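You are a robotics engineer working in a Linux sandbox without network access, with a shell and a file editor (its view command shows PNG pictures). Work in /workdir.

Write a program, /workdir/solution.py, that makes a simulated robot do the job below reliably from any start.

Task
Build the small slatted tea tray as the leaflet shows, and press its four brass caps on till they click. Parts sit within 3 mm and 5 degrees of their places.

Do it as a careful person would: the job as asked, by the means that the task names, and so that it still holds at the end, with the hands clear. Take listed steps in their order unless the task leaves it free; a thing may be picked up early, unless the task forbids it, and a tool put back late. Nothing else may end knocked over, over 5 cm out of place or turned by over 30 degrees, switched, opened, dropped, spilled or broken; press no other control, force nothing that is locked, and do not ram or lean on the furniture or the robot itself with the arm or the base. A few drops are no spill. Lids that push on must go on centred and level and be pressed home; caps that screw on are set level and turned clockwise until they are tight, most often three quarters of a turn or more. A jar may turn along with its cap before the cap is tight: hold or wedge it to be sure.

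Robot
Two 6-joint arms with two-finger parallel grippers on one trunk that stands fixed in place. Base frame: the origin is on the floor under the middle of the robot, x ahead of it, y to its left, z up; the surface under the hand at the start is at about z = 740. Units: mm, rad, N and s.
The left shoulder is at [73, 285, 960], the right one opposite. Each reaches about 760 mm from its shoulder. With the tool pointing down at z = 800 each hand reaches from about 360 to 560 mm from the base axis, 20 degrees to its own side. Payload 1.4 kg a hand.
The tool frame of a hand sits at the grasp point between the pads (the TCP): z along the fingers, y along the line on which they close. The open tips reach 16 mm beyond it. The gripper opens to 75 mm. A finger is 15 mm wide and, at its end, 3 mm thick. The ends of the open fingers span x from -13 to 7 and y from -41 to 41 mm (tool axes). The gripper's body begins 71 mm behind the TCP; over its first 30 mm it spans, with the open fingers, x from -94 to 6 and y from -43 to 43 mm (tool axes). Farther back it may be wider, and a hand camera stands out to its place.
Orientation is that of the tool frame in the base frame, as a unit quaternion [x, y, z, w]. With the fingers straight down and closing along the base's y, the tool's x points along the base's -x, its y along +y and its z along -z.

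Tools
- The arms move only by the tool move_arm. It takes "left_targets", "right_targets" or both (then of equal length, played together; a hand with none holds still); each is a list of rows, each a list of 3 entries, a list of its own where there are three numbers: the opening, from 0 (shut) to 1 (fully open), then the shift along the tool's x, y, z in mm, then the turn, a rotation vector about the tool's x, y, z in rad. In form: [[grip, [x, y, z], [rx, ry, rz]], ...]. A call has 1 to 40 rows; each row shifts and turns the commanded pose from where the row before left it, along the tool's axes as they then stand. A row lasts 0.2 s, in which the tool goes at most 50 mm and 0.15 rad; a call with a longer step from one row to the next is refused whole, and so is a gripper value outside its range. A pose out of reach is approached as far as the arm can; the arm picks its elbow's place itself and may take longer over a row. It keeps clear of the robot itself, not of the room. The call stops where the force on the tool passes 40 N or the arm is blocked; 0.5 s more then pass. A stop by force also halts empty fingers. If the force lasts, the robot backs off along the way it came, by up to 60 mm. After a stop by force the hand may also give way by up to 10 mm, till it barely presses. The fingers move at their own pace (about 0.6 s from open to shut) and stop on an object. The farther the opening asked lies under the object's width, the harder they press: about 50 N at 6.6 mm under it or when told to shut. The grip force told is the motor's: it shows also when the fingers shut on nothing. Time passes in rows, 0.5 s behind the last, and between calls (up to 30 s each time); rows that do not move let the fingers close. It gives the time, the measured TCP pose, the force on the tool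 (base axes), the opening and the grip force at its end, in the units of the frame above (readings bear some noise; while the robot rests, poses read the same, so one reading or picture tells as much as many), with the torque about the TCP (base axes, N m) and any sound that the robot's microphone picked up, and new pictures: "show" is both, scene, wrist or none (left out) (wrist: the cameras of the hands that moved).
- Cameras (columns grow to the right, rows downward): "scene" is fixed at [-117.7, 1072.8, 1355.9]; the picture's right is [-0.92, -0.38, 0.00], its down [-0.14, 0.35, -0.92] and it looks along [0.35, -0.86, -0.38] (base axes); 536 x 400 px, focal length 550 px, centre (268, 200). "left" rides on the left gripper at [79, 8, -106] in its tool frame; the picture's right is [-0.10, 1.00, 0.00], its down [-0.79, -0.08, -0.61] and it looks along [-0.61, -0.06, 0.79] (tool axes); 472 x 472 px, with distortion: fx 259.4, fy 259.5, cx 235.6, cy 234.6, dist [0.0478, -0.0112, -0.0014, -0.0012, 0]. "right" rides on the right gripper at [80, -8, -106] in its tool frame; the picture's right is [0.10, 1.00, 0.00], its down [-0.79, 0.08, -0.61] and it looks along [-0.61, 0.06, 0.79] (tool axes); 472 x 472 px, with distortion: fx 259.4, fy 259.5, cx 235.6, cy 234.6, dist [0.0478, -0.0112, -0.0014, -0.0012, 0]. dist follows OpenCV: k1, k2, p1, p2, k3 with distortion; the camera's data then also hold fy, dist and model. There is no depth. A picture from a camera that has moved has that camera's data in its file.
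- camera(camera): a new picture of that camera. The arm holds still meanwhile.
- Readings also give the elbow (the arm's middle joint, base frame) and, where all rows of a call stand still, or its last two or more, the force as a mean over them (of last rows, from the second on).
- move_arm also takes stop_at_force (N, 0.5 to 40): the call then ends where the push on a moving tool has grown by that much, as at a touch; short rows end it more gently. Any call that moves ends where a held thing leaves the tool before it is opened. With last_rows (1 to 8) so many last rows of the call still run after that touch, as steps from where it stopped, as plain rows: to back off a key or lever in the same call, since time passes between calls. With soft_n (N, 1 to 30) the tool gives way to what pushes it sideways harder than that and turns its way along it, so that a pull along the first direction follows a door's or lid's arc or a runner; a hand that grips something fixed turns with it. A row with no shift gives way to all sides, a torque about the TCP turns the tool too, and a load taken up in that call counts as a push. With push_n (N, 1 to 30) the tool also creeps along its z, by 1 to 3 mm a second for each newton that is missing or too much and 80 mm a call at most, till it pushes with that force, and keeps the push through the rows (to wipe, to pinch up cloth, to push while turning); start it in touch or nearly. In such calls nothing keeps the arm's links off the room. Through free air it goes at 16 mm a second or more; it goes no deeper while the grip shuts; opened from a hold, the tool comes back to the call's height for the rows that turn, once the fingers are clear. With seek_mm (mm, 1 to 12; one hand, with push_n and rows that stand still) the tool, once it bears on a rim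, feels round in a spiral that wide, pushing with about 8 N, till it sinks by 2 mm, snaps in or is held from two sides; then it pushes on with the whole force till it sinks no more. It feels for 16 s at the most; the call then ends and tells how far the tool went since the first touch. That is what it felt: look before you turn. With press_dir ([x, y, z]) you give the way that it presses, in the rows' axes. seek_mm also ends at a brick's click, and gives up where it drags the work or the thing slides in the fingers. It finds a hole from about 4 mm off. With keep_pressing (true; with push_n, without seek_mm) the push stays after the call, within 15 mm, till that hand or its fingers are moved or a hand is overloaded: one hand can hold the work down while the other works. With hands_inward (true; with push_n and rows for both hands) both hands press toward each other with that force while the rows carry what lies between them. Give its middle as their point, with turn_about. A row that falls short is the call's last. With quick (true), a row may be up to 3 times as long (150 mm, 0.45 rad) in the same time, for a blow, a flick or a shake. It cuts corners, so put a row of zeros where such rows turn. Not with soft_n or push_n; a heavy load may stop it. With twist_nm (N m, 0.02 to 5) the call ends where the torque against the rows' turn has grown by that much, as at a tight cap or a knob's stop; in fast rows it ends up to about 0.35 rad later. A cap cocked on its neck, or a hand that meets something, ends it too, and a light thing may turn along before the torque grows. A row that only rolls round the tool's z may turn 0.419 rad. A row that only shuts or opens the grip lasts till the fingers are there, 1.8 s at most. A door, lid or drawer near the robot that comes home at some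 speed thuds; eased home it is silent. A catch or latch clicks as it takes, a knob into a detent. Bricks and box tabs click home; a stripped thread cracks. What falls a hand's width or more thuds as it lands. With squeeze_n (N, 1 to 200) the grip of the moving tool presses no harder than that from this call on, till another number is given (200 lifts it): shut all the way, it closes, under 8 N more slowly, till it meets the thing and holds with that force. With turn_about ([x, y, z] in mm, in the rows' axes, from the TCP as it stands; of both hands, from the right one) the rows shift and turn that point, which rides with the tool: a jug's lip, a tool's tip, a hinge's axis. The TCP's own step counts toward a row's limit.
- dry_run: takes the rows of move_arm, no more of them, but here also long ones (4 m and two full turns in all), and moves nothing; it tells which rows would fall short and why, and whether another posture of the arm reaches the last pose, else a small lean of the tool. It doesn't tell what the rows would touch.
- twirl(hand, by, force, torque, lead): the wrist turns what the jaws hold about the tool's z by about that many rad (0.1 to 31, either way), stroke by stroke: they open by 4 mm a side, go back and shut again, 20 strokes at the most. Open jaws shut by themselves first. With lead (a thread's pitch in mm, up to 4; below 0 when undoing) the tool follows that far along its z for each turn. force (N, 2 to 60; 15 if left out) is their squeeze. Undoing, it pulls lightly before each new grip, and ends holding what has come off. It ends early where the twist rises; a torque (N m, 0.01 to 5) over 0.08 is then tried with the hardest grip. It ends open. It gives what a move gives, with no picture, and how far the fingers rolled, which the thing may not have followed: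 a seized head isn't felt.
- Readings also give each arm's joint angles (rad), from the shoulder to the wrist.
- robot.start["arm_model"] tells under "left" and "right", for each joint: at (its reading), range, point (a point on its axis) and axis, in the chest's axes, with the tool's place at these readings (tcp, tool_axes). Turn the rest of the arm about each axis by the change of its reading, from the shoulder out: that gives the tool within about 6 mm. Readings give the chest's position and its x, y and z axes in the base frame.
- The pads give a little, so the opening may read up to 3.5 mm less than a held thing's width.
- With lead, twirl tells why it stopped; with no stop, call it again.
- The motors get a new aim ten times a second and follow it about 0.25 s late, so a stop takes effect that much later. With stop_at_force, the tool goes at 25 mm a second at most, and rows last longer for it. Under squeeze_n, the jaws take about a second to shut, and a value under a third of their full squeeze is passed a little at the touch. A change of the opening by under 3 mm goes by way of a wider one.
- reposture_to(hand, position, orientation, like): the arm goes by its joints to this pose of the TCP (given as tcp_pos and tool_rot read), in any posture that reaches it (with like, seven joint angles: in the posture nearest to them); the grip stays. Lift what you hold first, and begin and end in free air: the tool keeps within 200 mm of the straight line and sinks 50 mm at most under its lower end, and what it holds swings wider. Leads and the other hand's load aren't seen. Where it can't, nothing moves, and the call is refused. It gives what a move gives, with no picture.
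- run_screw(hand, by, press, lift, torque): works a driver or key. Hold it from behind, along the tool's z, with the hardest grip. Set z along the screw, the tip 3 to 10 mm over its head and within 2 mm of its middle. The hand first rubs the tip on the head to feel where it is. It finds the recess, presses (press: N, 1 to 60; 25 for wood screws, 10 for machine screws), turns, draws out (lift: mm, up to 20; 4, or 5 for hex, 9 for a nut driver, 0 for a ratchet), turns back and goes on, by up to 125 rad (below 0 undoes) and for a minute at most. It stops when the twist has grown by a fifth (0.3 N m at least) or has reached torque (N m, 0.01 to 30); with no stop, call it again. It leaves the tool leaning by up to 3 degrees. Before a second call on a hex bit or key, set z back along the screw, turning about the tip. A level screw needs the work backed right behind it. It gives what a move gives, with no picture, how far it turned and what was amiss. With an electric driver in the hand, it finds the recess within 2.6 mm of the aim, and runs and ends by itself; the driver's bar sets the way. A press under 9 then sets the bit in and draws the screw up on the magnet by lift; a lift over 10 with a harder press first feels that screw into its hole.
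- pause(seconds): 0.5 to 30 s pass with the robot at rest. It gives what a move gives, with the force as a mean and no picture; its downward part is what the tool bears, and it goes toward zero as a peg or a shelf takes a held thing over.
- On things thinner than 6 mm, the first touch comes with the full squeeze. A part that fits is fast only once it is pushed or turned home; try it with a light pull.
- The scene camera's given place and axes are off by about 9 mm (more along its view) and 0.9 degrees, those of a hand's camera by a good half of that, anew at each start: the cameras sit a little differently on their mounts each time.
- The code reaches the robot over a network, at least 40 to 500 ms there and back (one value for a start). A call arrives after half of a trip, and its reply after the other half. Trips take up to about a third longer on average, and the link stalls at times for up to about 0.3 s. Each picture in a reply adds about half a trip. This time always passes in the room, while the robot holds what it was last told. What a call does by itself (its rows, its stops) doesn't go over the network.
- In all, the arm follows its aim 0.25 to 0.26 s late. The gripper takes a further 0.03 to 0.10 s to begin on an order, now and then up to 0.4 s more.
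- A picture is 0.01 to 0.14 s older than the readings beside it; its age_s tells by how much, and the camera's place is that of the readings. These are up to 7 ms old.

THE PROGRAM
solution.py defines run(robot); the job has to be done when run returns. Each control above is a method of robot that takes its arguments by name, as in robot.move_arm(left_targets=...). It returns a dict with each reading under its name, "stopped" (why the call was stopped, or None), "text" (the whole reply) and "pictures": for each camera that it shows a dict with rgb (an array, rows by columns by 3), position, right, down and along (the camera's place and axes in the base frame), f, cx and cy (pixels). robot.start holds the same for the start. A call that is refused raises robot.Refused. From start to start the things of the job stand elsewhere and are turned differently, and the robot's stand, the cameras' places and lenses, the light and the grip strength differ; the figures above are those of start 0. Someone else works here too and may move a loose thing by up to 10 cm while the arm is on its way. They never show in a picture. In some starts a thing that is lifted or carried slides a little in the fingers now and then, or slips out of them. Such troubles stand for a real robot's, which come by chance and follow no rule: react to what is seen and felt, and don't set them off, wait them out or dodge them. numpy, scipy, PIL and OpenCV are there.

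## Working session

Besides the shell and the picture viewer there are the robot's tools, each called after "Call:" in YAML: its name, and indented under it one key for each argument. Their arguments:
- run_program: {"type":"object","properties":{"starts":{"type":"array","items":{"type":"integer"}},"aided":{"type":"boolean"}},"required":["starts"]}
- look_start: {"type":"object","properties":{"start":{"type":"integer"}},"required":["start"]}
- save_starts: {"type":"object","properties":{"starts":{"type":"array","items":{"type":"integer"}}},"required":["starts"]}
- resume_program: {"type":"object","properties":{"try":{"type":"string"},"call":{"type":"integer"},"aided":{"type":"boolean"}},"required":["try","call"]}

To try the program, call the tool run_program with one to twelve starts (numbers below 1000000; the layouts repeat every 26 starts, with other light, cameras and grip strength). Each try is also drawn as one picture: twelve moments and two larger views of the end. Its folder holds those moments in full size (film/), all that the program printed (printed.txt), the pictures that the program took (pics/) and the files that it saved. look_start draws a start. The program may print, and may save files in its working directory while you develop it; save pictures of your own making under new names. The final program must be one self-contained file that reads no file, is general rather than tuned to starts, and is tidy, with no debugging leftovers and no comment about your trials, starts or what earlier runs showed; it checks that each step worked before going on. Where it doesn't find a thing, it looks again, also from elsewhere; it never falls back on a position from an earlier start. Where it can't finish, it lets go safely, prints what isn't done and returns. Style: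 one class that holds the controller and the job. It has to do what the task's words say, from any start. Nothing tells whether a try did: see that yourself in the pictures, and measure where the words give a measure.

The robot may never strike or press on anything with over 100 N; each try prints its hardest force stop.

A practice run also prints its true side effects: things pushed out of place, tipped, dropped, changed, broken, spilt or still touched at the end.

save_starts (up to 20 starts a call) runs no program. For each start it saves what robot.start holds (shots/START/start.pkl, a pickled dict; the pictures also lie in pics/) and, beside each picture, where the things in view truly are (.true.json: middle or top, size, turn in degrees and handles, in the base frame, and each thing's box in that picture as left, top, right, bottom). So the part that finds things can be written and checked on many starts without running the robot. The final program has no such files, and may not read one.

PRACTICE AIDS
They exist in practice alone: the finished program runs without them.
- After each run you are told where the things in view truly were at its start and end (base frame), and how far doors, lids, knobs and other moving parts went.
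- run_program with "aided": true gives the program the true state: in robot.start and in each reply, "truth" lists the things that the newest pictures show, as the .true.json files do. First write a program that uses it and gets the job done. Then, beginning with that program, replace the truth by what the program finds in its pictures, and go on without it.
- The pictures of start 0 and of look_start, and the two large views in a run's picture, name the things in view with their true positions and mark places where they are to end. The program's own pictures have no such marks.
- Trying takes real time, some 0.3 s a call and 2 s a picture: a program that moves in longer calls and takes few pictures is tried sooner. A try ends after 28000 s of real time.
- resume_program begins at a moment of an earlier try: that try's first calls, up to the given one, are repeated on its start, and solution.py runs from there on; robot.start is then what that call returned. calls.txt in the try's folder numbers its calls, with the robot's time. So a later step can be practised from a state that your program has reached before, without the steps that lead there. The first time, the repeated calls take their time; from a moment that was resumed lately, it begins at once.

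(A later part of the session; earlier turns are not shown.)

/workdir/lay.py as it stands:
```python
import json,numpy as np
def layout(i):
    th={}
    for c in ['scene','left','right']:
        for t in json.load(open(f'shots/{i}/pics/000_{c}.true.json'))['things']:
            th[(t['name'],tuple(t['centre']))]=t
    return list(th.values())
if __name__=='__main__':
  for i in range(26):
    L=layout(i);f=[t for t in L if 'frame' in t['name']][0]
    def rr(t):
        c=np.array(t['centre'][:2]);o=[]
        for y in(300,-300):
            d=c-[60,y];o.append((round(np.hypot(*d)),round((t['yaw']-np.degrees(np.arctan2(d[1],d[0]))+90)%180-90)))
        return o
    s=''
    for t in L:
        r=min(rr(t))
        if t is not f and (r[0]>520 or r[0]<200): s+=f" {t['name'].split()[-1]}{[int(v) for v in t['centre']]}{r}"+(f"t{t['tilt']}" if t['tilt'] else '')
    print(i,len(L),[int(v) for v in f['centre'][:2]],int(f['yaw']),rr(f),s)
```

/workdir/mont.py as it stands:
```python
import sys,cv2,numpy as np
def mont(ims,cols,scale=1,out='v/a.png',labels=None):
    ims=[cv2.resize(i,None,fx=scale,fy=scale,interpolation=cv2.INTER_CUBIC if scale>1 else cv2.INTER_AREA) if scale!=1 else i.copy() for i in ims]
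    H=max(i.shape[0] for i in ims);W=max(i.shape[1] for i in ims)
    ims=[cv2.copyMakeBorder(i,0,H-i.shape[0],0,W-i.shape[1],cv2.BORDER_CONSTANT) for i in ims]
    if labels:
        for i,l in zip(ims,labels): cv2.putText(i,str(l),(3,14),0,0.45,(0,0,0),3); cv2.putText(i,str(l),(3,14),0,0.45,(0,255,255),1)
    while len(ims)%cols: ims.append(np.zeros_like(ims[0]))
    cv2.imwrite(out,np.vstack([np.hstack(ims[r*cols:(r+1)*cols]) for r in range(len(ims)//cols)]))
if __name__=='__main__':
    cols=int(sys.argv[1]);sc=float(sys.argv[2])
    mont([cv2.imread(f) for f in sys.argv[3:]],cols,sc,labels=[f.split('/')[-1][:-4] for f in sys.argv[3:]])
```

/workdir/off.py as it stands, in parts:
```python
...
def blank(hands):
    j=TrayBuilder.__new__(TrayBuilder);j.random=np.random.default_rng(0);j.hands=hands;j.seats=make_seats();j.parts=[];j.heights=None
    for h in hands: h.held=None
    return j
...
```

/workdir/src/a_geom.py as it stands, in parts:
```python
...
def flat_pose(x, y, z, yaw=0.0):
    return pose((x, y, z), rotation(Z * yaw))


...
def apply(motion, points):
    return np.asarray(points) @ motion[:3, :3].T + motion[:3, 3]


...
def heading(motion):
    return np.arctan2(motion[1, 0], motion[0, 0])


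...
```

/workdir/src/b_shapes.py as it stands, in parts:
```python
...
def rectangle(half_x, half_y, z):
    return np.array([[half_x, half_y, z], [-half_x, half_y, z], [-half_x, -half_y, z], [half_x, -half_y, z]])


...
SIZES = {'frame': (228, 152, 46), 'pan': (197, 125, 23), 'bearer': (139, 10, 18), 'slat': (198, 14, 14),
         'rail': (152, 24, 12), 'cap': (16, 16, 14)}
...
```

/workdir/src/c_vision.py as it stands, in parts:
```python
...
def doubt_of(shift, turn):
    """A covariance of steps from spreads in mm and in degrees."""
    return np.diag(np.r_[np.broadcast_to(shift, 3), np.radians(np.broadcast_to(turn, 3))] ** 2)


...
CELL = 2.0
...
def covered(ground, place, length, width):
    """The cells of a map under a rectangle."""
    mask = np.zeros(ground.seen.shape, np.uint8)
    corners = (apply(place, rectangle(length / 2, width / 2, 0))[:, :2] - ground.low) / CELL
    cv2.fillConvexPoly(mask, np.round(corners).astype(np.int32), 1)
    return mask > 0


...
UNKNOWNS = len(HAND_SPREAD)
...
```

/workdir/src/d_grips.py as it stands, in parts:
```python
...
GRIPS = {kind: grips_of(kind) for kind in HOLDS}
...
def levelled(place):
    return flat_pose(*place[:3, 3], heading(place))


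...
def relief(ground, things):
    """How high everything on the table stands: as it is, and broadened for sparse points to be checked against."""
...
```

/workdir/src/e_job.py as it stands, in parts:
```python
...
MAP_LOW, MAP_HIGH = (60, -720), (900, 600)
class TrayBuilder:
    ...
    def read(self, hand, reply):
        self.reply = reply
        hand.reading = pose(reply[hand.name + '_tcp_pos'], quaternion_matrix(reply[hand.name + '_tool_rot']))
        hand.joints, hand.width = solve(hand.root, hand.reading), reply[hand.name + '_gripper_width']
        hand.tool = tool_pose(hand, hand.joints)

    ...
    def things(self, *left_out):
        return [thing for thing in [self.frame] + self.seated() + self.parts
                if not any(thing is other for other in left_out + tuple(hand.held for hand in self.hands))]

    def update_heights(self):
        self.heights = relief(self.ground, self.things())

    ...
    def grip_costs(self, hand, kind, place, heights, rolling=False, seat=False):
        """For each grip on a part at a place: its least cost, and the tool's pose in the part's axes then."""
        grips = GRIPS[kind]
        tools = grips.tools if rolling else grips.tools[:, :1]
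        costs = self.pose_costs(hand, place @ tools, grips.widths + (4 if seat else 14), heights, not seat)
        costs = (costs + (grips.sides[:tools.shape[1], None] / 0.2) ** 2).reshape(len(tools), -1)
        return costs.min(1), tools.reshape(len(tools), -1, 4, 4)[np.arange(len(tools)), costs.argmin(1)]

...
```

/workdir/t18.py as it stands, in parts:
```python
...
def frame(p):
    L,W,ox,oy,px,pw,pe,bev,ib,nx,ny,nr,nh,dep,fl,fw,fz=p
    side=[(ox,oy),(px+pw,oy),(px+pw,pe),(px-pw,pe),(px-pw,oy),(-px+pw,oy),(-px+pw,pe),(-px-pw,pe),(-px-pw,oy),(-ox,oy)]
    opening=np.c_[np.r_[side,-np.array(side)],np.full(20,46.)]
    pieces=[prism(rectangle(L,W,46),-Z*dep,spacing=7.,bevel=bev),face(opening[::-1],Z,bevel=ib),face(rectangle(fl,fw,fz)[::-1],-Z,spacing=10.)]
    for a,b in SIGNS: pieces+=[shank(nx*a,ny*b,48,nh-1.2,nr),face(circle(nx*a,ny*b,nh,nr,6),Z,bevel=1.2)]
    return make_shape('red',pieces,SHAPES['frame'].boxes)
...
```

View /workdir/v/lay.png

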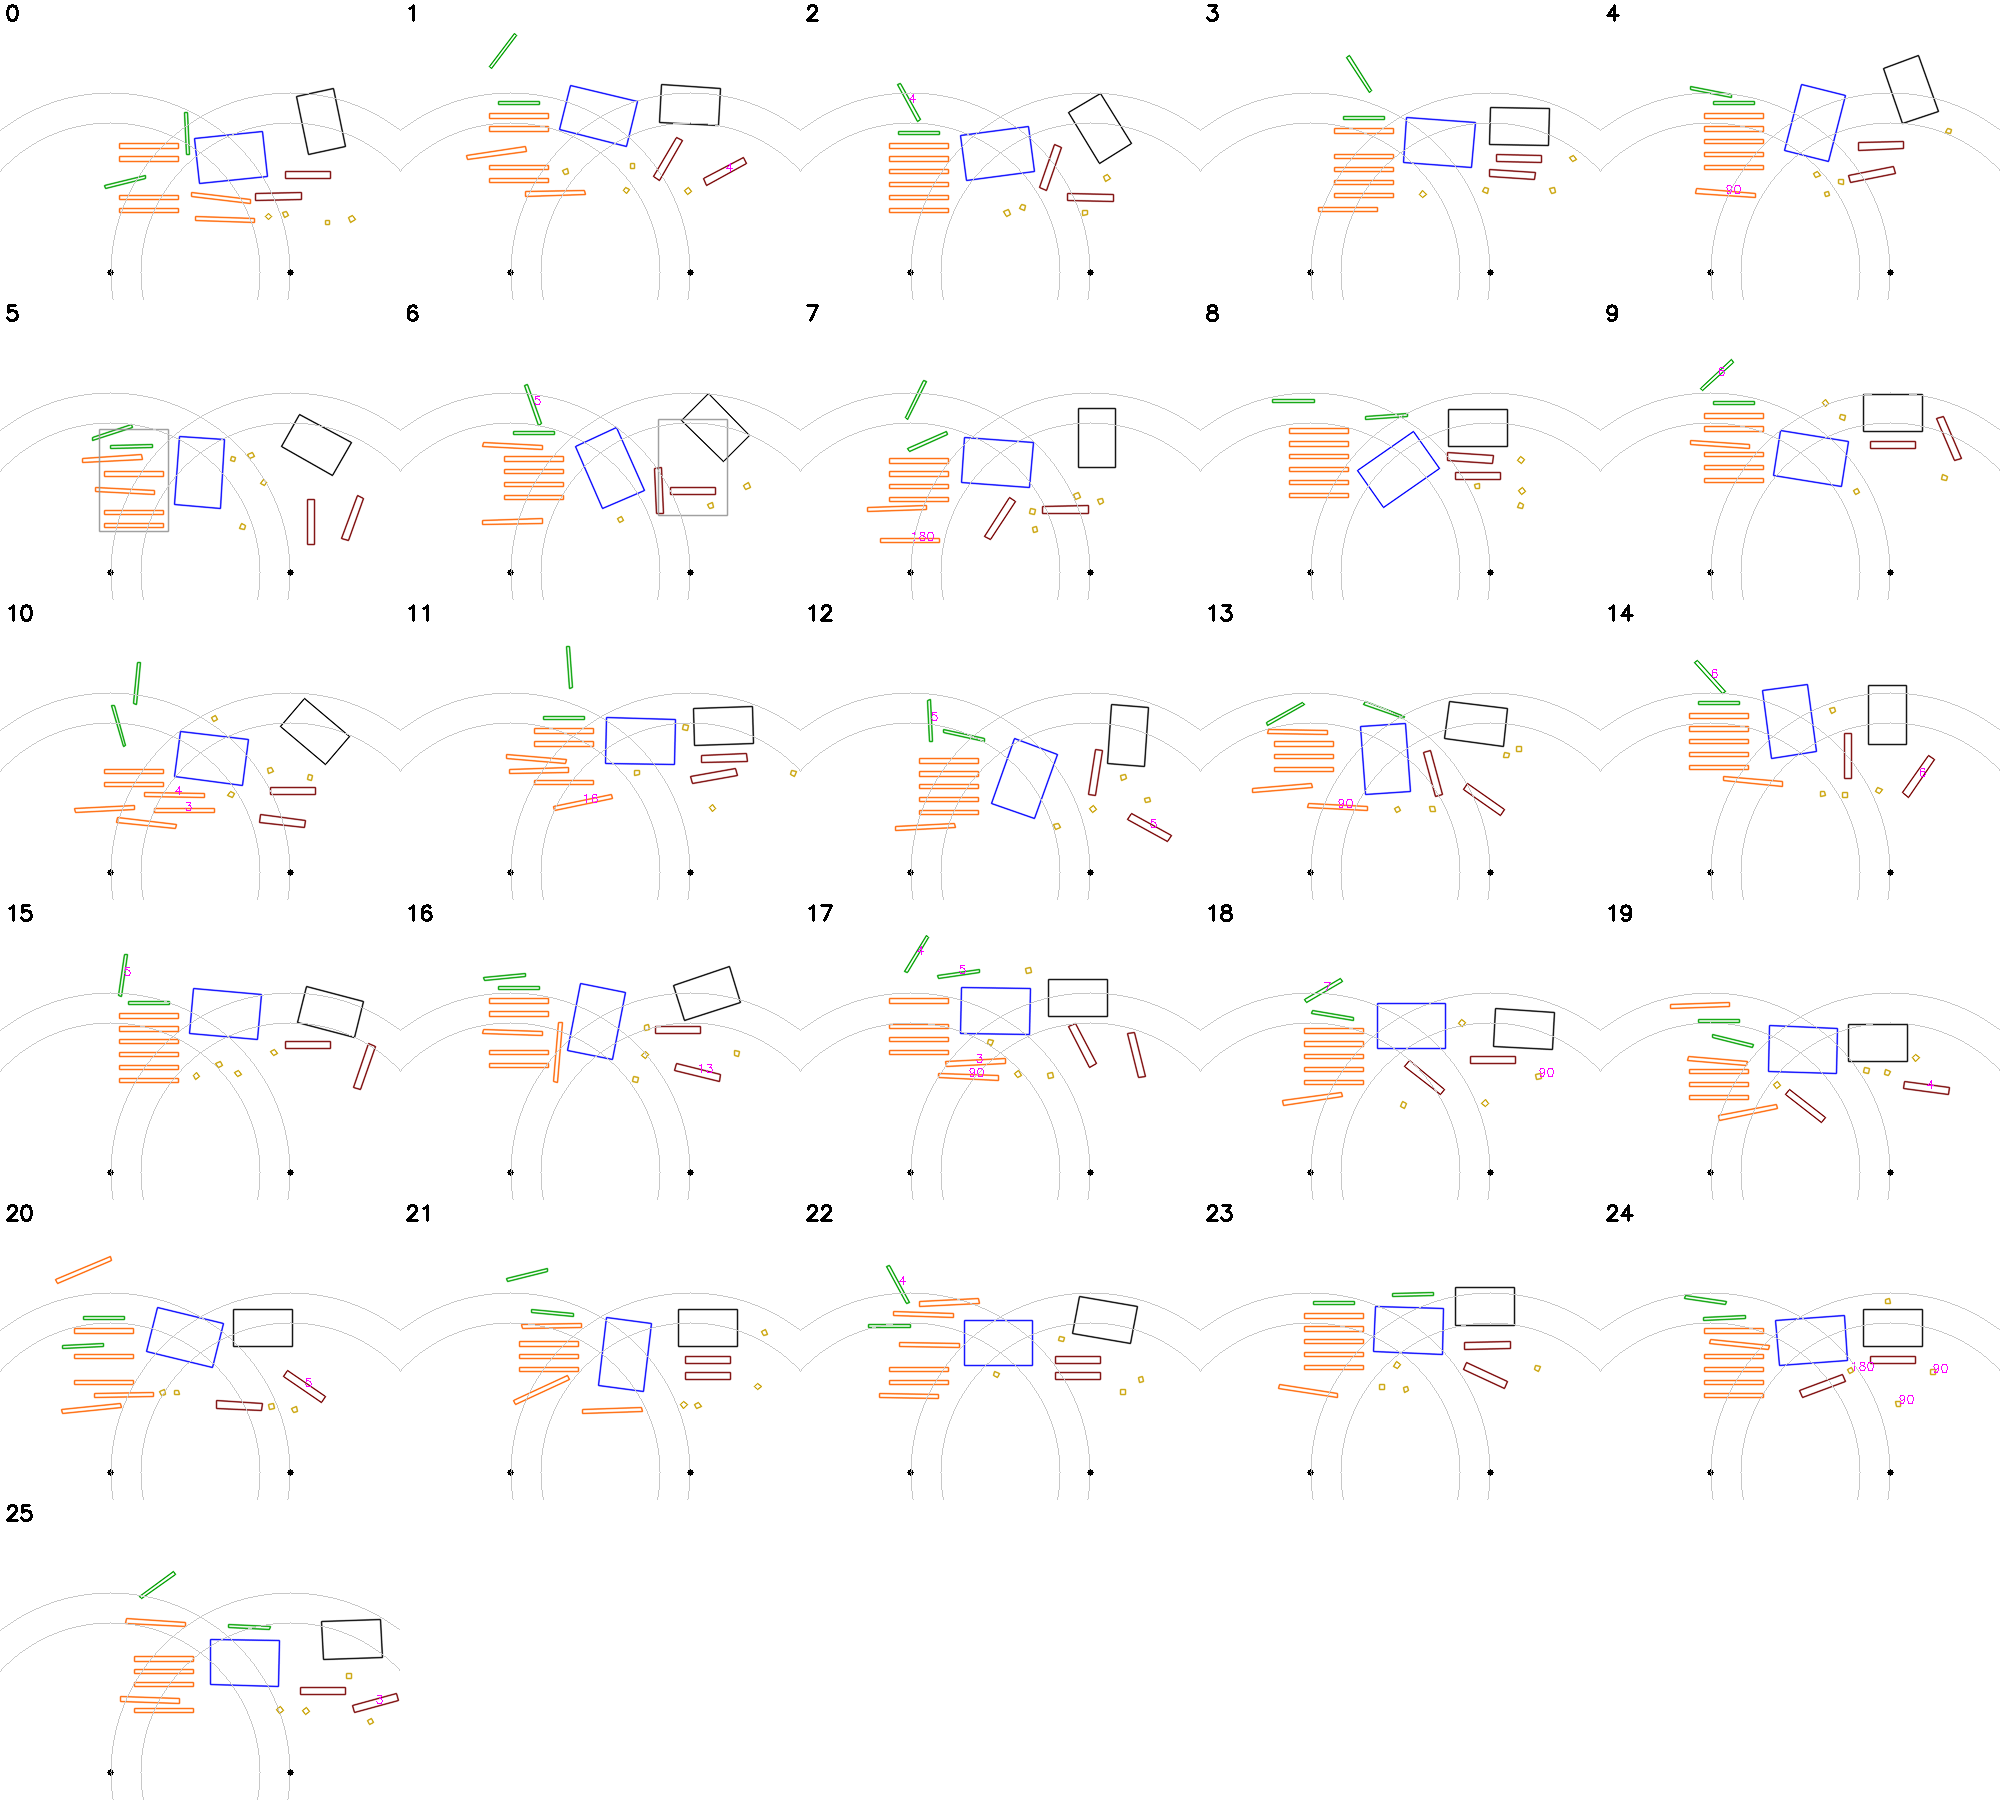

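View /workdir/start0/pics/000_scene.png

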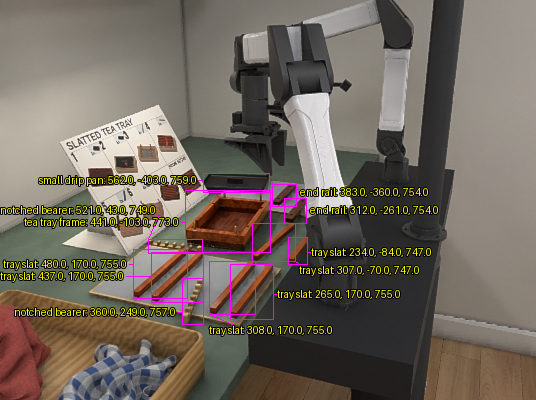

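```bash
cd /workdir && cat runs/024_start8/log.txt | cut -c1-200 | tail -70; ls runs/024_start8 | head -30; cat runs/024_start8/printed.txt | tail -20; nproc; free -m
```

```text
[128 359s] NOTE press 22 [-103.8   54.1   54.3] [-1.7, -0.5, 23.9]
[129 360s] NOTE press 27 [-102.7   56.4   52.8] [1.4, 0.2, 26.3]
[130 362s] NOTE press 32 [-101.7   58.3   47.9] [0.9, 0.9, 29.0]
[131 364s] NOTE press 36 [-102.3   58.5   47.6] [1.2, 1.2, 32.6]
[134 370s]   v64 frame sup 0.93 col 0.73 n 96 moved [-1.6 -0.3  0.6] [-0.4  0.3 -0.3] sd [0.2 0.1 0.2] 
[134 370s]   v64 cap sup 0.60 col 0.61 n 14 moved [0.  0.4 0.4] [-0.1 -0.2 -0. ] sd [0.5 0.2 1.1] 
[136 372s] call reposture_to time_s: 372.9 | left_tcp_pos: [234.1, 447.1, 947.4] | left_tool_rot: [-0.344, 0.939, -0.004, -0.007] | left_contact_force: [0.1, 0.1, 0.1] | left_moment: [0.0
[136 372s] PICK cap right cost 0.2 at [ 283.8 -407.9  739.6] tool [ 0.9  0.  17.7] z [-6.  0.] spot None
[137 378s]   v65 cap sup 0.91 col 0.60 n 18 moved [-1.   0.7 -2.2] [-0.  -0.9 -0. ] sd [0.7 0.3 2.2] 
[139 382s]   v66 cap sup 0.86 col 0.66 n 19 moved [0.8 0.8 0.6] [-0.1  0.  -0. ] sd [0.5 0.2 1.4] 
[143 389s]   v67 cap sup 1.00 col 0.51 n 8 moved [-0.4  0.3  0.8] [ 0.1  0.4 -0. ] sd [0.6 0.3 1.2] 
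[143 389s] INSERT cap [-107.  -52.   58.]
[144 395s]   v68 cap sup 0.96 col 0.44 n 8 moved [-0.3  0.1  0.2] [0. 0. 0.] sd [0.6 0.2 1.2] 
[144 395s]   v68 frame sup 0.74 col 0.79 n 83 moved [ 4.6  0.4 -0.1] [ 0.5 -0.2  0.5] sd [0.2 0.2 0.5] 
[147 400s]   v69 cap sup 0.86 col 0.56 n 8 moved [-0.1  0.1 -0. ] [ 0. -0.  0.] sd [0.4 0.2 0.8] 
[147 400s]   v69 frame sup 0.96 col 0.64 n 78 moved [-1.5  0.4  1. ] [ 0.1 -0.6 -0. ] sd [0.2 0.2 0.5] 
[151 413s] NOTE cap 0 (1, 1) [ 0.6  1.3 -7.8] [ 0.2 -0.7 -0.2] 7.7
[152 414s]   v70 frame sup 0.92 col 0.62 n 71 moved [-1.  -0.2  0.1] [ 0.2 -0.5 -0.1] sd [0.2 0.3 0.5] 
[152 414s] NOTE seen [-105.7  -50.6   59.3]
[153 416s] NOTE press 10 [-103.2  -49.5   55.7] [1.2, 0.3, 13.0]
[154 418s] NOTE press 16 [-102.5  -49.3   54.3] [0.3, 0.8, 16.4]
[155 419s] NOTE press 22 [-101.4  -47.    51.5] [3.1, 0.9, 21.9]
[156 421s] NOTE press 27 [-101.6  -46.    50.2] [-0.1, -1.1, 26.1]
[157 423s] NOTE press 32 [-101.5  -44.    44.5] [2.7, 0.7, 29.9]
[158 423s] TEXT heard: pop
[158 425s] NOTE press 36 [-105.3  -49.9   57.6] [-5.0, -4.3, 6.5]
[161 431s]   v71 frame sup 0.99 col 0.94 n 40 moved [-0.5 -1.2  0.3] [-0.   0.5 -0.1] sd [0.6 0.5 0.7] 
[161 431s]   v71 cap sup 0.07 col 0.00 n 11 moved [-0.1  0.  -0.1] [-0. -0.  0.] sd [0.5 0.5 3. ] BAD
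[163 432s] call reposture_to time_s: 433.5 | left_tcp_pos: [234.1, 447.1, 947.4] | left_tool_rot: [-0.344, 0.939, -0.004, -0.007] | left_contact_force: [-0.3, 0.3, -0.5] | left_moment: [0
[163 432s] PICK cap right cost 0.7 at [ 351.2 -259.6  742.9] tool [-2.8  0.  19.1] z [18.  0.] spot None
[164 439s]   v72 cap sup 1.00 col 0.48 n 21 moved [-1.8 -0.6  2.8] [-0.1  0.3 -0. ] sd [0.9 0.2 1.2] 
[166 443s]   v73 cap sup 1.00 col 0.57 n 22 moved [0.4 0.5 0.5] [-0.1 -0.1  0. ] sd [0.7 0.1 0.7] 
[170 450s]   v74 cap sup 1.00 col 0.70 n 8 moved [0.4 0.2 0.3] [0.1 0.  0. ] sd [1.2 0.3 0.9] 
[170 450s] INSERT cap [107. -52.  58.]
[171 456s]   v75 cap sup 0.79 col 0.40 n 8 moved [-0.4  0.1  0.4] [0. 0. 0.] sd [1.2 0.3 0.9] 
[171 456s]   v75 frame sup 0.87 col 0.91 n 26 moved [ 6.2 -0.2  0.8] [-0.   0.1  0.6] sd [0.7 1.3 1.6] 
[174 460s]   v76 cap sup 1.00 col 0.36 n 8 moved [ 0.   0.1 -0.1] [0. 0. 0.] sd [0.8 0.2 0.6] 
[174 460s]   v76 frame sup 0.85 col 0.98 n 24 moved [ 0.2 -0.3  1.1] [-0.1  0.1  0.1] sd [0.6 1.4 1.4] 
[178 473s] NOTE cap 0 (1, 1) [ 1.1  0.8 -4.3] [-0.2 -0.2  0.1] 4.3
[179 474s]   v77 frame sup 0.87 col 1.00 n 20 moved [-4.2  3.   1.4] [ 0.5  0.  -0.2] sd [0.5 1.5 1.5] 
[179 474s] NOTE seen [112.9 -55.3  60.7]
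[180 476s] NOTE press 10 [113.2 -53.5  58.4] [-3.1, -4.1, 8.7]
[181 478s] NOTE press 16 [113.7 -53.   57.4] [0.9, 0.6, 16.3]
[182 480s] NOTE press 22 [113.4 -50.5  55.2] [-1.5, -2.4, 21.7]
[183 481s] NOTE press 27 [112.1 -48.5  50.9] [-2.3, -1.4, 25.3]
[184 481s] TEXT stops so far: 1
[184 481s] STOP move_arm stopped in row 4 (right hand): the arm was blocked; the commanded pose is now the measured one
[186 484s] call reposture_to time_s: 485.3 | left_tcp_pos: [234.2, 447.1, 947.4] | left_tool_rot: [-0.344, 0.939, -0.004, -0.007] | left_contact_force: [-1.0, -0.7, -0.6] | left_moment: [
[186 484s] Traceback (most recent call last):
  File "solution.py", line 1486, in run
    OPTS.get('main', TrayBuilder.build)(job)
    ~~~~~~~~~~~~~~~~~~~~~~~~~~~~~~~~~~~^^^^^
  File "solution.py", line 1498, in main
    j.insert(plan.hand,seat)
    ~~~~~~~~^^^^^^^^^^^^^^^^
  File "solution.py", line 1444, in g
    r = f(self, *a, **k)
  File "solution.py", line 1320, in insert
    self.press(hand, tool)
    ~~~~~~~~~~^^^^^^^^^^^^
  File "solution.py", line 1372, in press
    self.play(hand, [self.loaded(hand, raised(tool, 2), [(point, -Z * push)]) for push in np.linspace(last, force, 5)[1:]])
    ~~~~~~~~~^^^^^^^^^^^^^^^^^^^^^^^^^^^^^^^^^^^^^^^^^^^^^^^^^^^^^^^^^^^^^^^^^^^^^^^^^^^^^^^^^^^^^^^^^^^^^^^^^^^^^^^^^^^^^^
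  File "solution.py", line 1444, in g
    r = f(self, *a, **k)
  File "solution.py", line 957, in play
    raise RuntimeError(f'the {hand.name} arm stopped: {reason}')
RuntimeError: the right arm stopped: stopped in row 4 (right hand): the arm was blocked; the commanded pose is now the measured one

[186 484s] MEM 284 cpu 22
calls.txt
film
film.png
log.txt
pics
printed.txt
solution.py
v039.jpg
v040.jpg
v041.jpg
v042.jpg
v043.jpg
v044.jpg
v045.jpg
v046.jpg
v047.jpg
v048.jpg
v049.jpg
v050.jpg
v051.jpg
v052.jpg
v053.jpg
v054.jpg
v055.jpg
v056.jpg
v057.jpg
v058.jpg
v059.jpg
v060.jpg
v061.jpg
: the right arm stopped: stopped in row 4 (right hand): the arm was blocked; the commanded pose is now the measured one

filled ---------rrccc- 484.2 186
2
               total        used        free      shared  buff/cache   available
Mem:            3984         337        3606          13         264        3647
Swap:              0           0           0
```

```bash
cd /workdir && for f in runs/0{18,19,20,21,22,23}_*/log.txt; do echo "== $f"; grep -A4 -E "PICK (bearer|slat)" $f | grep -E "PICK|v[0-9]+ (bearer|slat)" | cut -c1-150 | awk '/PICK/{p=$0;n=0;next}{n++; if(n==3) print p " || " $0}' | sed -E 's/\[[0-9]+ [0-9]+s\]//g; s/spot None//; s/sd .*//; s/ +/ /g'; done | cut -c1-210 | head -70
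```

```text
== runs/018_start12/log.txt
 PICK bearer left cost 0.0 at [517.1 121.2 748.1] tool [ 0. 0. 19.3] z [0. 0.] || v41 bearer sup 0.87 col 0.99 n 93 moved [ 0.2 -0.2 0.4] [-0.4 -0.5 -0.1] 
 PICK bearer left cost 2.2 at [563.1 234.2 744.5] tool [-25.5 0. 19.9] z [30. 0.] || v72 bearer sup 0.98 col 0.99 n 50 moved [-0.2 0.1 0.2] [ 0.3 -0. -0. ] 
 PICK slat left cost 0.0 at [256.7 172.7 747. ] tool [25.9 -0. 20.7] z [-6. 0.] || v85 slat sup 1.00 col 0.98 n 47 moved [-0.2 0.1 -1.7] [ 0.4 -0.4 0.5] 
== runs/018_start5/log.txt
 PICK bearer left cost 0.0 at [528.1 294.6 748.4] tool [ 0. 0. 19.3] z [0. 0.] || v41 bearer sup 0.89 col 0.99 n 93 moved [0.1 0.2 0.8] [0.6 0.3 0.1] 
 PICK bearer left cost 0.1 at [482.2 231.1 747.7] tool [-0.9 0. 19.7] z [6. 0.] || v73 bearer sup 0.84 col 0.91 n 96 moved [-0.1 -0.3 0.5] [-1.4 1.3 0.2] 
 PICK slat left cost 0.0 at [329.9 252.2 746.9] tool [-25. 0. 20.3] z [0. 0.] || v82 slat sup 1.00 col 1.00 n 45 moved [ 0.3 -0.3 -0.2] [-0.5 -1. 0.4] 
== runs/018_start8/log.txt
 PICK bearer left cost 1.4 at [579.5 46.5 739.3] tool [23.8 1.6 20.6] z [-18. -7.6] || v41 bearer sup 0.91 col 0.98 n 70 moved [-0.5 0. 0.6] [-0.3 0.1 -0.3] 
 PICK bearer left cost 2.0 at [627.5 361. 747.6] tool [ 0. 3.1 19.9] z [ -0. -16.] || v67 bearer sup 0.88 col 1.00 n 94 moved [-0.2 -0.2 2.5] [-0.6 -0.4 -0.2] 
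 PICK slat left cost 0.0 at [312.2 271.2 745.2] tool [-25. 0. 20.3] z [0. 0.] || v75 slat sup 0.99 col 1.00 n 41 moved [-0.2 -0.2 1.6] [-0. 2.3 -0.2] 
== runs/019_start12/log.txt
 PICK bearer left cost 0.0 at [516.9 120.7 747.5] tool [ 0. 0. 19.3] z [0. 0.] || v41 bearer sup 0.89 col 0.99 n 91 moved [ 0.7 -0.2 0.8] [-0.3 -1. 0. ] 
== runs/019_start5/log.txt
 PICK bearer left cost 0.0 at [527.9 294.8 748.5] tool [ 0. 0. 19.3] z [0. 0.] || v41 bearer sup 0.86 col 0.97 n 98 moved [0.1 0.4 0.7] [ 1.9 -1. 0.1] 
== runs/019_start8/log.txt
 PICK bearer left cost 1.4 at [579.3 45.7 739. ] tool [23.8 1.6 20.6] z [-18. -7.6] || v41 bearer sup 0.92 col 0.99 n 72 moved [-0.3 -0.1 0.4] [ 0.2 -0.1 0.4] 
== runs/020_start12/log.txt
== runs/020_start5/log.txt
 PICK bearer left cost 0.0 at [527.8 294.8 748.6] tool [ 0. 0. 19.3] z [0. 0.] || v41 bearer sup 0.83 col 0.97 n 97 moved [-0.3 0.4 0.4] [ 1. -0.2 0.7] 
== runs/020_start8/log.txt
 PICK bearer left cost 1.4 at [578.8 46.1 739.2] tool [23.8 1.6 20.6] z [-18. -7.6] || v41 bearer sup 0.87 col 0.99 n 82 moved [-0.4 0. 0.1] [0.8 0. 0.1] 
== runs/021_start12/log.txt
 PICK bearer left cost 0.0 at [516.7 120.6 747.8] tool [ 0. 0. 19.3] z [0. 0.] || v41 bearer sup 0.90 col 0.99 n 91 moved [ 0.5 -0.2 -1.5] [-0.3 -1.3 0.3] 
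== runs/021_start2/log.txt
 PICK bearer left cost 0.0 at [527.7 274.6 748.2] tool [ 0. 0. 19.3] z [0. 0.] || v41 bearer sup 0.87 col 0.89 n 98 moved [-0.6 0.1 1.2] [ 0.4 0.3 -0.4] 
== runs/021_start22/log.txt
== runs/021_start6/log.txt
== runs/021_start8/log.txt
 PICK bearer left cost 1.4 at [579.2 46.5 739.9] tool [23.8 1.6 20.6] z [-18. -7.6] || v41 bearer sup 0.84 col 0.99 n 74 moved [-0.9 0.4 -0. ] [ 0.5 0. -0.8] 
== runs/022_start5/log.txt
== runs/022_start6/log.txt
== runs/022_start8/log.txt
== runs/023_start5/log.txt
== runs/023_start8/log.txt
 PICK slat left cost 0.0 at [312.7 271.5 745.5] tool [-25. 0. 20.3] z [0. 0.] || v59 slat sup 0.98 col 1.00 n 41 moved [-0.5 -0.2 2.1] [-0. 1.9 -0.1] 
 PICK slat left cost 0.0 at [530.9 272.5 746.7] tool [-25. 0. 20.3] z [0. 0.] || v65 slat sup 1.00 col 1.00 n 40 moved [-0.7 -0.2 1.6] [-0. 1.9 -0. ] 
 PICK slat left cost 0.0 at [356.7 272. 745.8] tool [-25. 0. 20.3] z [0. 0.] || v71 slat sup 0.98 col 1.00 n 46 moved [-0.8 -0.3 0.8] [ 0. 2.9 -0.6] 
 PICK slat left cost 0.0 at [444.5 272. 746.4] tool [-25. 0. 20.3] z [0. 0.] || v77 slat sup 1.00 col 1.00 n 40 moved [-0.3 -0.1 2.1] [-0. 1.8 -0.2] 
 PICK slat left cost 0.0 at [399.8 271.5 746.4] tool [-25. 0. 20.3] z [0. 0.] || v83 slat sup 0.98 col 1.00 n 45 moved [-1.5 -0.1 0.7] [-0. 2.2 0. ] 
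 PICK slat left cost 0.0 at [488. 274.2 745. ] tool [-25. 0. 20.3] z [0. 0.] || v89 slat sup 0.98 col 1.00 n 42 moved [ 0.1 -0.1 0.8] [-0.1 2.1 0.5] 
```

```bash
cd /workdir && cat t11.py; python3 - <<'E'
from lay import layout
for t in layout(24): print(t)
E
ls runs/009_start24; cat ds.py t4.py | head -80
```

```text
exec(open('off.py').read())
import ds
def old(s):
    hands,val=pickle.load(open('cal009.pkl','rb'))[s];j=blank(hands);V=[]
    for r in ds.load(s)[1]:
        if r['tag'] in('survey','cal'):
            h=hands[r['h']=='right'];p=r['pictures'][r['h']]
            v=Record(hand=h,lens=Record(fx=p['f'],fy=p['fy'],cx=p['cx'],cy=p['cy'],dist=np.array(p['dist'],float)),rgb=p['rgb'],image=balanced(p['rgb']),layers={},joints=r['q'],width=r[r['h']+'_gripper_width']);j.orient(v);V.append(v)
    j.frame=Record(kind='frame',place=flat_pose(val[-3],val[-2],val[-4],val[-1]));return j,V
def report(j,s):
    L=[t for t in layout(s%26) if t['name'].split()[-1] in SIZES and 'frame' not in t['name']];bad=[];sc={}
    for p in j.parts:
        c=apply(p.place,Z*SIZES[p.kind][2]/2);m=[t for t in L if p.kind in t['name'] and np.linalg.norm(c-t['centre'])<14]
        if m: L.remove(m[0]);sc[p.kind]=min(sc.get(p.kind,9),round(float(p.score),2))
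        else: bad.append((p.kind,c.round().tolist(),round(float(p.score),2)))
    print(s,'missed',[(t['name'],t['centre']) for t in L],'extra',bad,sc)
if __name__=='__main__':
  ims=[]
  for s in sys.argv[1:]:
    if '_' in s:
        j,V=reload(s);s=int(s.split('start')[1]);j.frame=trueframe(s);V=[v for n,v in V.items() if n<=38 and v.width<5]
    else: s=int(s);j,V=old(s)
    j.take_stock(V);ims.append(landpic(j.ground));report(j,s)
  mont(ims,5,.5)
{'name': 'tea tray frame', 'centre': [498.0, -39.0, 773.0], 'size': [228.0, 152.0, 66.0], 'yaw': -86.0, 'tilt': 0, 'foot_top_z': [740.0, 806.0], 'box': [243, 175, 439, 281]}
{'name': 'small drip pan', 'centre': [540.0, -310.0, 759.0], 'size': [197.0, 125.0, 23.0], 'yaw': -90.0, 'tilt': 0, 'foot_top_z': [748.0, 771.0], 'box': [60, 182, 211, 266]}
{'name': 'tray slat', 'centre': [315.0, 220.0, 755.0], 'size': [198.0, 14.0, 14.0], 'yaw': -90.0, 'tilt': 0, 'foot_top_z': [748.0, 762.0]}
{'name': 'tray slat', 'centre': [358.0, 220.0, 755.0], 'size': [198.0, 14.0, 14.0], 'yaw': -90.0, 'tilt': 0, 'foot_top_z': [748.0, 762.0]}
{'name': 'tray slat', 'centre': [401.0, 220.0, 755.0], 'size': [198.0, 14.0, 14.0], 'yaw': -90.0, 'tilt': 0, 'foot_top_z': [748.0, 762.0], 'box': [464, 179, 474, 194]}
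{'name': 'tray slat', 'centre': [444.0, 220.0, 755.0], 'size': [198.0, 14.0, 14.0], 'yaw': -90.0, 'tilt': 0, 'foot_top_z': [748.0, 762.0], 'box': [443, 207, 474, 224]}
{'name': 'tray slat', 'centre': [485.0, 202.0, 755.0], 'size': [198.0, 14.0, 14.0], 'yaw': -96.0, 'tilt': 0, 'foot_top_z': [748.0, 762.0], 'box': [420, 225, 474, 247]}
{'name': 'tray slat', 'centre': [530.0, 220.0, 755.0], 'size': [198.0, 14.0, 14.0], 'yaw': -90.0, 'tilt': 0, 'foot_top_z': [748.0, 762.0], 'box': [408, 251, 474, 271]}
{'name': 'notched bearer', 'centre': [574.0, 251.0, 757.0], 'size': [139.0, 10.0, 18.0], 'yaw': 92.0, 'tilt': 0, 'foot_top_z': [748.0, 766.0], 'box': [426, 275, 474, 291]}
{'name': 'end rail', 'centre': [433.0, -310.0, 754.0], 'size': [152.0, 24.0, 12.0], 'yaw': -90.0, 'tilt': 0, 'foot_top_z': [748.0, 760.0], 'box': [67, 141, 197, 180]}
{'name': 'notched bearer', 'centre': [634.0, 315.0, 757.0], 'size': [139.0, 10.0, 18.0], 'yaw': 81.0, 'tilt': 0, 'foot_top_z': [748.0, 766.0], 'box': [444, 296, 474, 313]}
{'name': 'end rail', 'centre': [347.0, -75.0, 746.0], 'size': [152.0, 24.0, 12.0], 'yaw': 110.0, 'tilt': 0, 'foot_top_z': [740.0, 752.0], 'box': [272, 90, 416, 144]}
{'name': 'brass cap', 'centre': [629.0, -292.0, 747.0], 'size': [16.0, 16.0, 14.0], 'yaw': -87.0, 'tilt': 0, 'foot_top_z': [740.0, 754.0], 'box': [155, 262, 163, 271]}
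{'name': 'brass cap', 'centre': [393.0, -442.0, 748.0], 'size': [16.0, 16.0, 14.0], 'yaw': 0.0, 'tilt': 90, 'foot_top_z': [739.0, 757.0], 'box': [1, 97, 23, 115]}
{'name': 'brass cap', 'centre': [398.0, -168.0, 747.0], 'size': [16.0, 16.0, 14.0], 'yaw': -63.0, 'tilt': 180, 'foot_top_z': [740.0, 753.0], 'box': [244, 143, 258, 158]}
{'name': 'brass cap', 'centre': [287.0, -328.0, 748.0], 'size': [16.0, 16.0, 14.0], 'yaw': 91.0, 'tilt': 90, 'foot_top_z': [739.0, 757.0], 'box': [88, -7, 110, 13]}
calls.txt
film
film.png
log.pkl
pics
printed.txt
solution.py
import pickle,cv2,numpy as np
from lay import layout
S=[0,1,4,7,10,13,17,18,20,23,24,25]
def load(s,run='009'):
    st,log=pickle.load(open(f'runs/{run}_start{s}/log.pkl','rb'))
    for r in log:
        for p in r['pictures'].values(): p['rgb']=cv2.imdecode(p['png'],1)
    return st,log
exec(open('vd.py').read())
import time,sys
def calibrate(s,verbose=True):
    st,log=load(s);hands=[];sg=[];V={}
    mid=np.r_[np.zeros(2*UNKNOWNS),740];spr=np.r_[HAND_SPREAD,HAND_SPREAD,1.5];val=mid.copy()
    def upd():
        nonlocal val,cov
        val,cov=adjust(sg,val,mid,spr)
        for H in hands: H.errors=val[H.number*UNKNOWNS:][:UNKNOWNS]
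    for n,h in enumerate(('left','right')):
        V[h]=[mkview(r) for r in log if r['h']==h and r['pictures']]
        H=Record(name=h,number=n,root=V[h][0].root,errors=np.zeros(UNKNOWNS),given_mount=V[h][0].given);hands.append(H)
        for v in V[h]:
            v.hand=H
            if v.tag=='fingers':
                g=inverse(H.given_mount);f=fit(v,finger_shape(v.width),g,carried(np.diag(HAND_SPREAD[6:12]**2),H.given_mount))
                sg.append(Record(hand=H,stay=None,place=f.place,knowledge=weigh(f.knowledge,doubt_of(.4,.3))))
    cov=None;upd()
    A=V['left']+V['right']
    for v in A: v.free=gripper_mask(v.lens,(472,472),mount_pose(v.hand),v.width,3)
    sv=[v for v in A if v.tag=='survey'];t=time.time()
    g=table_map(sv,[camera_pose(v.hand,v.joints) for v in sv],770,(200,-400),(800,400))
    P=find_patches(g,g.layers['red'],228,152,30,3);F=[t for t in layout(s) if 'frame' in t['name']][0]
    mid=np.r_[mid,P[0][1:]];val=np.r_[val,P[0][1:]];spr=np.r_[spr,25,25,.1];upd();out=[];ims=[]
    for v in A:
        if v.tag!='cal': continue
        x=Record(hand=v.hand,stay=0,joints=v.joints);idx=unknowns_of(x);g0=expected_place(x,val[idx])
        _,Jm=slopes(lambda u:to_step(inverse(g0)@expected_place(x,u)),val[idx])
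        D=Jm@cov[np.ix_(idx,idx)]@Jm.T+carried(MODEL_DOUBT,inverse(g0))*2
        f=fit(v,FRAME,g0,D);out.append(f);ims.append(overlay(v,[(FRAME,f.place)])[:330])
        if f.support>.75:
            x.place=f.place;x.knowledge=weigh(f.knowledge,carried(MODEL_DOUBT,inverse(f.place)));sg.append(x);upd()
    if verbose: print(s,'sup',(np.array([f.support for f in out])*100).astype(int),'mis',np.array([x.misfit for x in sg]).round().astype(int),val[-4:]-[740,*F['centre'][:2],np.radians(F['yaw'])%np.pi],round(time.time()-t,1))
    return hands,A,val,ims,out
if __name__=='__main__':
  C={};bad=[]
  for s in [int(a) for a in sys.argv[1:]] or S:
    hands,A,val,ims,out=calibrate(s);C[s]=(hands,val)
    bad+=[i for i,f in zip(ims,out) if f.support<.75]
  if bad: mont(bad,4,.8)
  if len(sys.argv)==1: pickle.dump(C,open('cal009.pkl','wb'))
```

```bash
cd /workdir && cat > world.py <<'E'
# true worlds for offline planning; exec after off.py
def ideal_hands():
    return [Record(number=n,name=nm,side=1-2*n,root=np.array([60,300*(1-2*n),959.9]),errors=np.zeros(UNKNOWNS),held=None) for n,nm in enumerate(('left','right'))]
def true_boards(L):
    from collections import Counter
    sl=[t for t in L if 'slat' in t['name'] and 'board' not in t['name'] and abs(t['centre'][2]-755)<1 and abs(abs(t['yaw'])-90)<.6]
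    y=Counter(t['centre'][1] for t in sl).most_common(1)[0][0]
    x=[x for x in 365+50*np.arange(-1,5) if sum(min(abs(t['centre'][0]-(x-150+43.1*k)) for k in range(8))<1.5 for t in sl if t['centre'][1]==y)==sum(t['centre'][1]==y for t in sl)]
    return (x[0] if x else 415,y)
def true_things(i):
    out=[]
    for t in layout(i):
        k=t['name'].split()[-1]
        if k in SIZES: out.append(Record(kind=k,place=flat_pose(*t['centre'][:2],t['centre'][2]-(33 if k=='frame' else SIZES[k][2]/2),np.radians(t['yaw'])),tilt=t['tilt'],t=t,doubt=doubt_of(1,1)))
    return out
def pan_board(i,T):
    best=None
    for x in 410+50*np.arange(-1,4):
        for y in(-260,-310,-360):
            s=0
            for t in T:
                if t.kind in('pan','rail','cap','frame'):
                    c=apply(t.place,rectangle(SIZES[t.kind][0]/2,SIZES[t.kind][1]/2,0));ins=((abs(c[:,0]-x)<160)&(abs(c[:,1]-y)<115)).mean();z=t.t['foot_top_z'][0]
                    s+=(ins>.2)==(z>745) if not t.tilt else ins>0
                    if abs(abs(t.t['yaw'])-90)<.6 and z>745 and t.t['centre'][1]==y: s+=2+(abs(t.t['centre'][0]-x-80)<1)*(t.kind=='pan')*3
            if best is None or s>best[0]: best=s,x,y
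    return best[1:]
def trueworld(i):
    j=blank(ideal_hands());T=true_things(i)
    j.frame=[t for t in T if t.kind=='frame'][0];j.parts=[t for t in T if t.kind!='frame']
    shape=(len(np.arange(MAP_LOW[1],MAP_HIGH[1],CELL)),len(np.arange(MAP_LOW[0],MAP_HIGH[0],CELL)))
    g=Record(low=np.array(MAP_LOW,float),seen=np.ones(shape,bool),rise=np.zeros(shape),other=np.zeros(shape,bool))
    g.table=covered(g,flat_pose(530,-50,0),730,1100)
    g.boards=covered(g,flat_pose(*true_boards(layout(i)),0),340,230)|covered(g,flat_pose(*pan_board(i,T),0),320,230)
    j.ground=g;j.update_heights();return j
E
cat > t22.py <<'E'
exec(open('off.py').read());exec(open('world.py').read())
f=lambda c:'inf' if c==np.inf else f'{c:.0f}'
for i in range(26):
    j=trueworld(i);out=[]
    t0=time.time()
    for seat in j.seats:
        g=[(j.grip_costs(h,seat.kind,j.frame.place@seat.place,j.heights,seat=True)[0]+GRIPS[seat.kind].prices).min() for h in j.hands]
        out.append(seat.kind[0]+'/'.join(map(f,g)))
    tk=[]
    for p in j.parts:
        H=relief(j.ground,j.things(p))
        c=min((j.grip_costs(h,p.kind,levelled(p.place),H,rolling=True)[0]+GRIPS[p.kind].prices).min() for h in j.hands)
        if c>3: tk.append(p.kind+f(c))
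    print(i,j.frame.place[:2,3].astype(int),int(np.degrees(heading(j.frame.place))),' '.join(out).replace('inf','-'),'|',*tk)
print(time.time()-t0)
E
python3 t22.py
```

```text
0 [ 441 -103] -84 p1/0 b6/0 b0/0 s0/0 s0/0 s1/0 s1/0 s1/0 s2/0 r-/0 r0/0 c-/0 c0/0 c0/0 c3/0 |
1 [581   5] -104 p2/3 b2/1 b1/- s4/1 s-/2 s-/2 s-/3 s-/5 s-/7 r3/1 r1/- c-/1 c3/- c1/4 c2/0 | bearer12
2 [455   8] -82 p0/0 b1/0 b0/1 s0/0 s0/0 s0/0 s0/0 s0/1 s0/2 r2/0 r0/1 c2/0 c0/2 c0/0 c1/0 |
3 [ 492 -131] -94 p4/0 b-/0 b1/0 s1/0 s2/0 s3/0 s4/0 s7/0 s-/0 r-/0 r1/0 c-/0 c2/1 c0/0 c4/0 | bearer7
4 [557 -50] -14 p2/1 b-/4 b2/0 s2/0 s2/0 s2/1 s2/1 s1/2 s1/2 r-/- r1/0 c-/- c0/0 c1/0 c-/2 |
5 [392   1] 176 p0/0 b0/0 b0/0 s0/0 s0/0 s0/0 s0/0 s0/0 s0/0 r0/0 r1/1 c0/0 c1/0 c0/1 c0/0 |
6 [406 -33] 24 p0/0 b0/0 b0/0 s1/0 s0/0 s0/0 s0/0 s0/0 s0/0 r1/- r0/0 c0/1 c0/0 c0/0 c1/1 |
7 [425   9] -94 p0/0 b0/0 b0/1 s0/0 s0/0 s0/0 s0/0 s0/0 s0/0 r1/0 r0/2 c1/0 c0/2 c0/1 c0/0 | slat26
8 [401   5] 125 p0/0 b0/0 b0/0 s0/1 s0/0 s0/0 s0/0 s0/0 s0/0 r0/0 r-/0 c0/0 c1/0 c1/0 c0/1 |
9 [439 -36] 81 p0/0 b0/0 b1/0 s2/0 s1/0 s0/0 s0/0 s0/0 s0/0 r0/1 r2/0 c0/0 c1/0 c2/0 c0/1 | bearer4
10 [439 -38] -97 p0/0 b1/0 b0/0 s0/0 s0/0 s0/0 s0/0 s1/0 s2/0 r2/0 r0/1 c2/0 c0/1 c0/0 c1/0 |
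11 [ 496 -135] -91 p4/0 b-/0 b2/0 s2/0 s2/0 s3/0 s4/0 s6/0 s-/1 r-/0 r1/0 c-/0 c2/1 c0/0 c-/0 | bearerinf
12 [371 -82] 160 p0/0 b0/0 b2/0 s0/0 s0/0 s0/0 s0/0 s0/0 s0/0 r0/0 r7/0 c0/0 c2/0 c1/0 c0/0 |
13 [436  48] 4 p0/0 b0/2 b0/0 s0/0 s0/0 s0/0 s0/0 s0/0 s0/1 r2/6 r0/0 c0/3 c0/0 c0/0 c1/1 |
14 [563  35] 8 p1/2 b-/- b1/2 s2/1 s2/1 s1/2 s1/2 s1/2 s0/3 r-/- r0/0 c3/- c0/1 c0/0 c-/- | bearer4
15 [586 -85] -95 p-/2 b-/1 b3/2 s6/0 s-/1 s-/2 s-/4 s-/- s-/- r-/1 r2/3 c-/1 c4/- c1/2 c-/0 | bearer3
16 [561  12] 169 p1/3 b0/1 b-/- s1/4 s1/3 s1/2 s1/2 s1/1 s1/1 r0/0 r-/- c0/0 c-/3 c-/- c0/1 | bearer4 bearer9
17 [597  15] -91 p3/3 b3/2 b1/6 s2/3 s4/4 s12/10 s-/- s-/- s-/- r-/1 r1/- c-/3 c3/- c0/4 c3/0 | bearer9 bearer10 capinf
18 [547 -38] 90 p2/1 b1/2 b4/0 s-/- s-/5 s4/3 s3/1 s2/1 s1/0 r1/3 r-/0 c0/1 c3/0 c-/1 c2/5 |
19 [467 -10] -92 p0/0 b1/0 b0/1 s0/0 s0/0 s0/0 s0/0 s1/0 s2/1 r2/0 r0/2 c3/0 c0/2 c0/1 c1/0 |
20 [508  49] -104 p0/1 b1/1 b0/- s0/0 s0/1 s0/1 s1/1 s4/2 s-/2 r1/0 r0/- c2/1 c1/- c0/3 c0/0 | slat10
21 [452 -84] 173 p1/0 b0/0 b4/0 s0/0 s0/0 s0/0 s1/0 s1/0 s2/0 r0/0 r-/2 c0/0 c-/0 c2/1 c0/0 | bearer8
22 [490   5] -90 p1/1 b1/0 b0/1 s0/0 s0/0 s0/0 s1/1 s1/1 s2/2 r3/0 r0/3 c3/0 c0/3 c0/1 c1/0 |
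23 [533 -29] -92 p2/1 b3/0 b1/2 s1/0 s1/0 s2/1 s3/2 s7/3 s-/5 r-/0 r0/3 c-/1 c1/4 c0/1 c2/0 | bearerinf
24 [498 -39] -86 p1/0 b3/0 b0/1 s0/0 s0/0 s1/0 s1/0 s2/1 s3/3 r-/0 r0/1 c-/0 c1/2 c0/0 c2/0 |
25 [ 424 -149] -91 p2/0 b-/0 b1/0 s1/0 s1/0 s1/0 s2/0 s2/0 s3/0 r-/0 r0/0 c-/0 c1/0 c0/0 c3/0 | bearer3
0.19965147972106934
```

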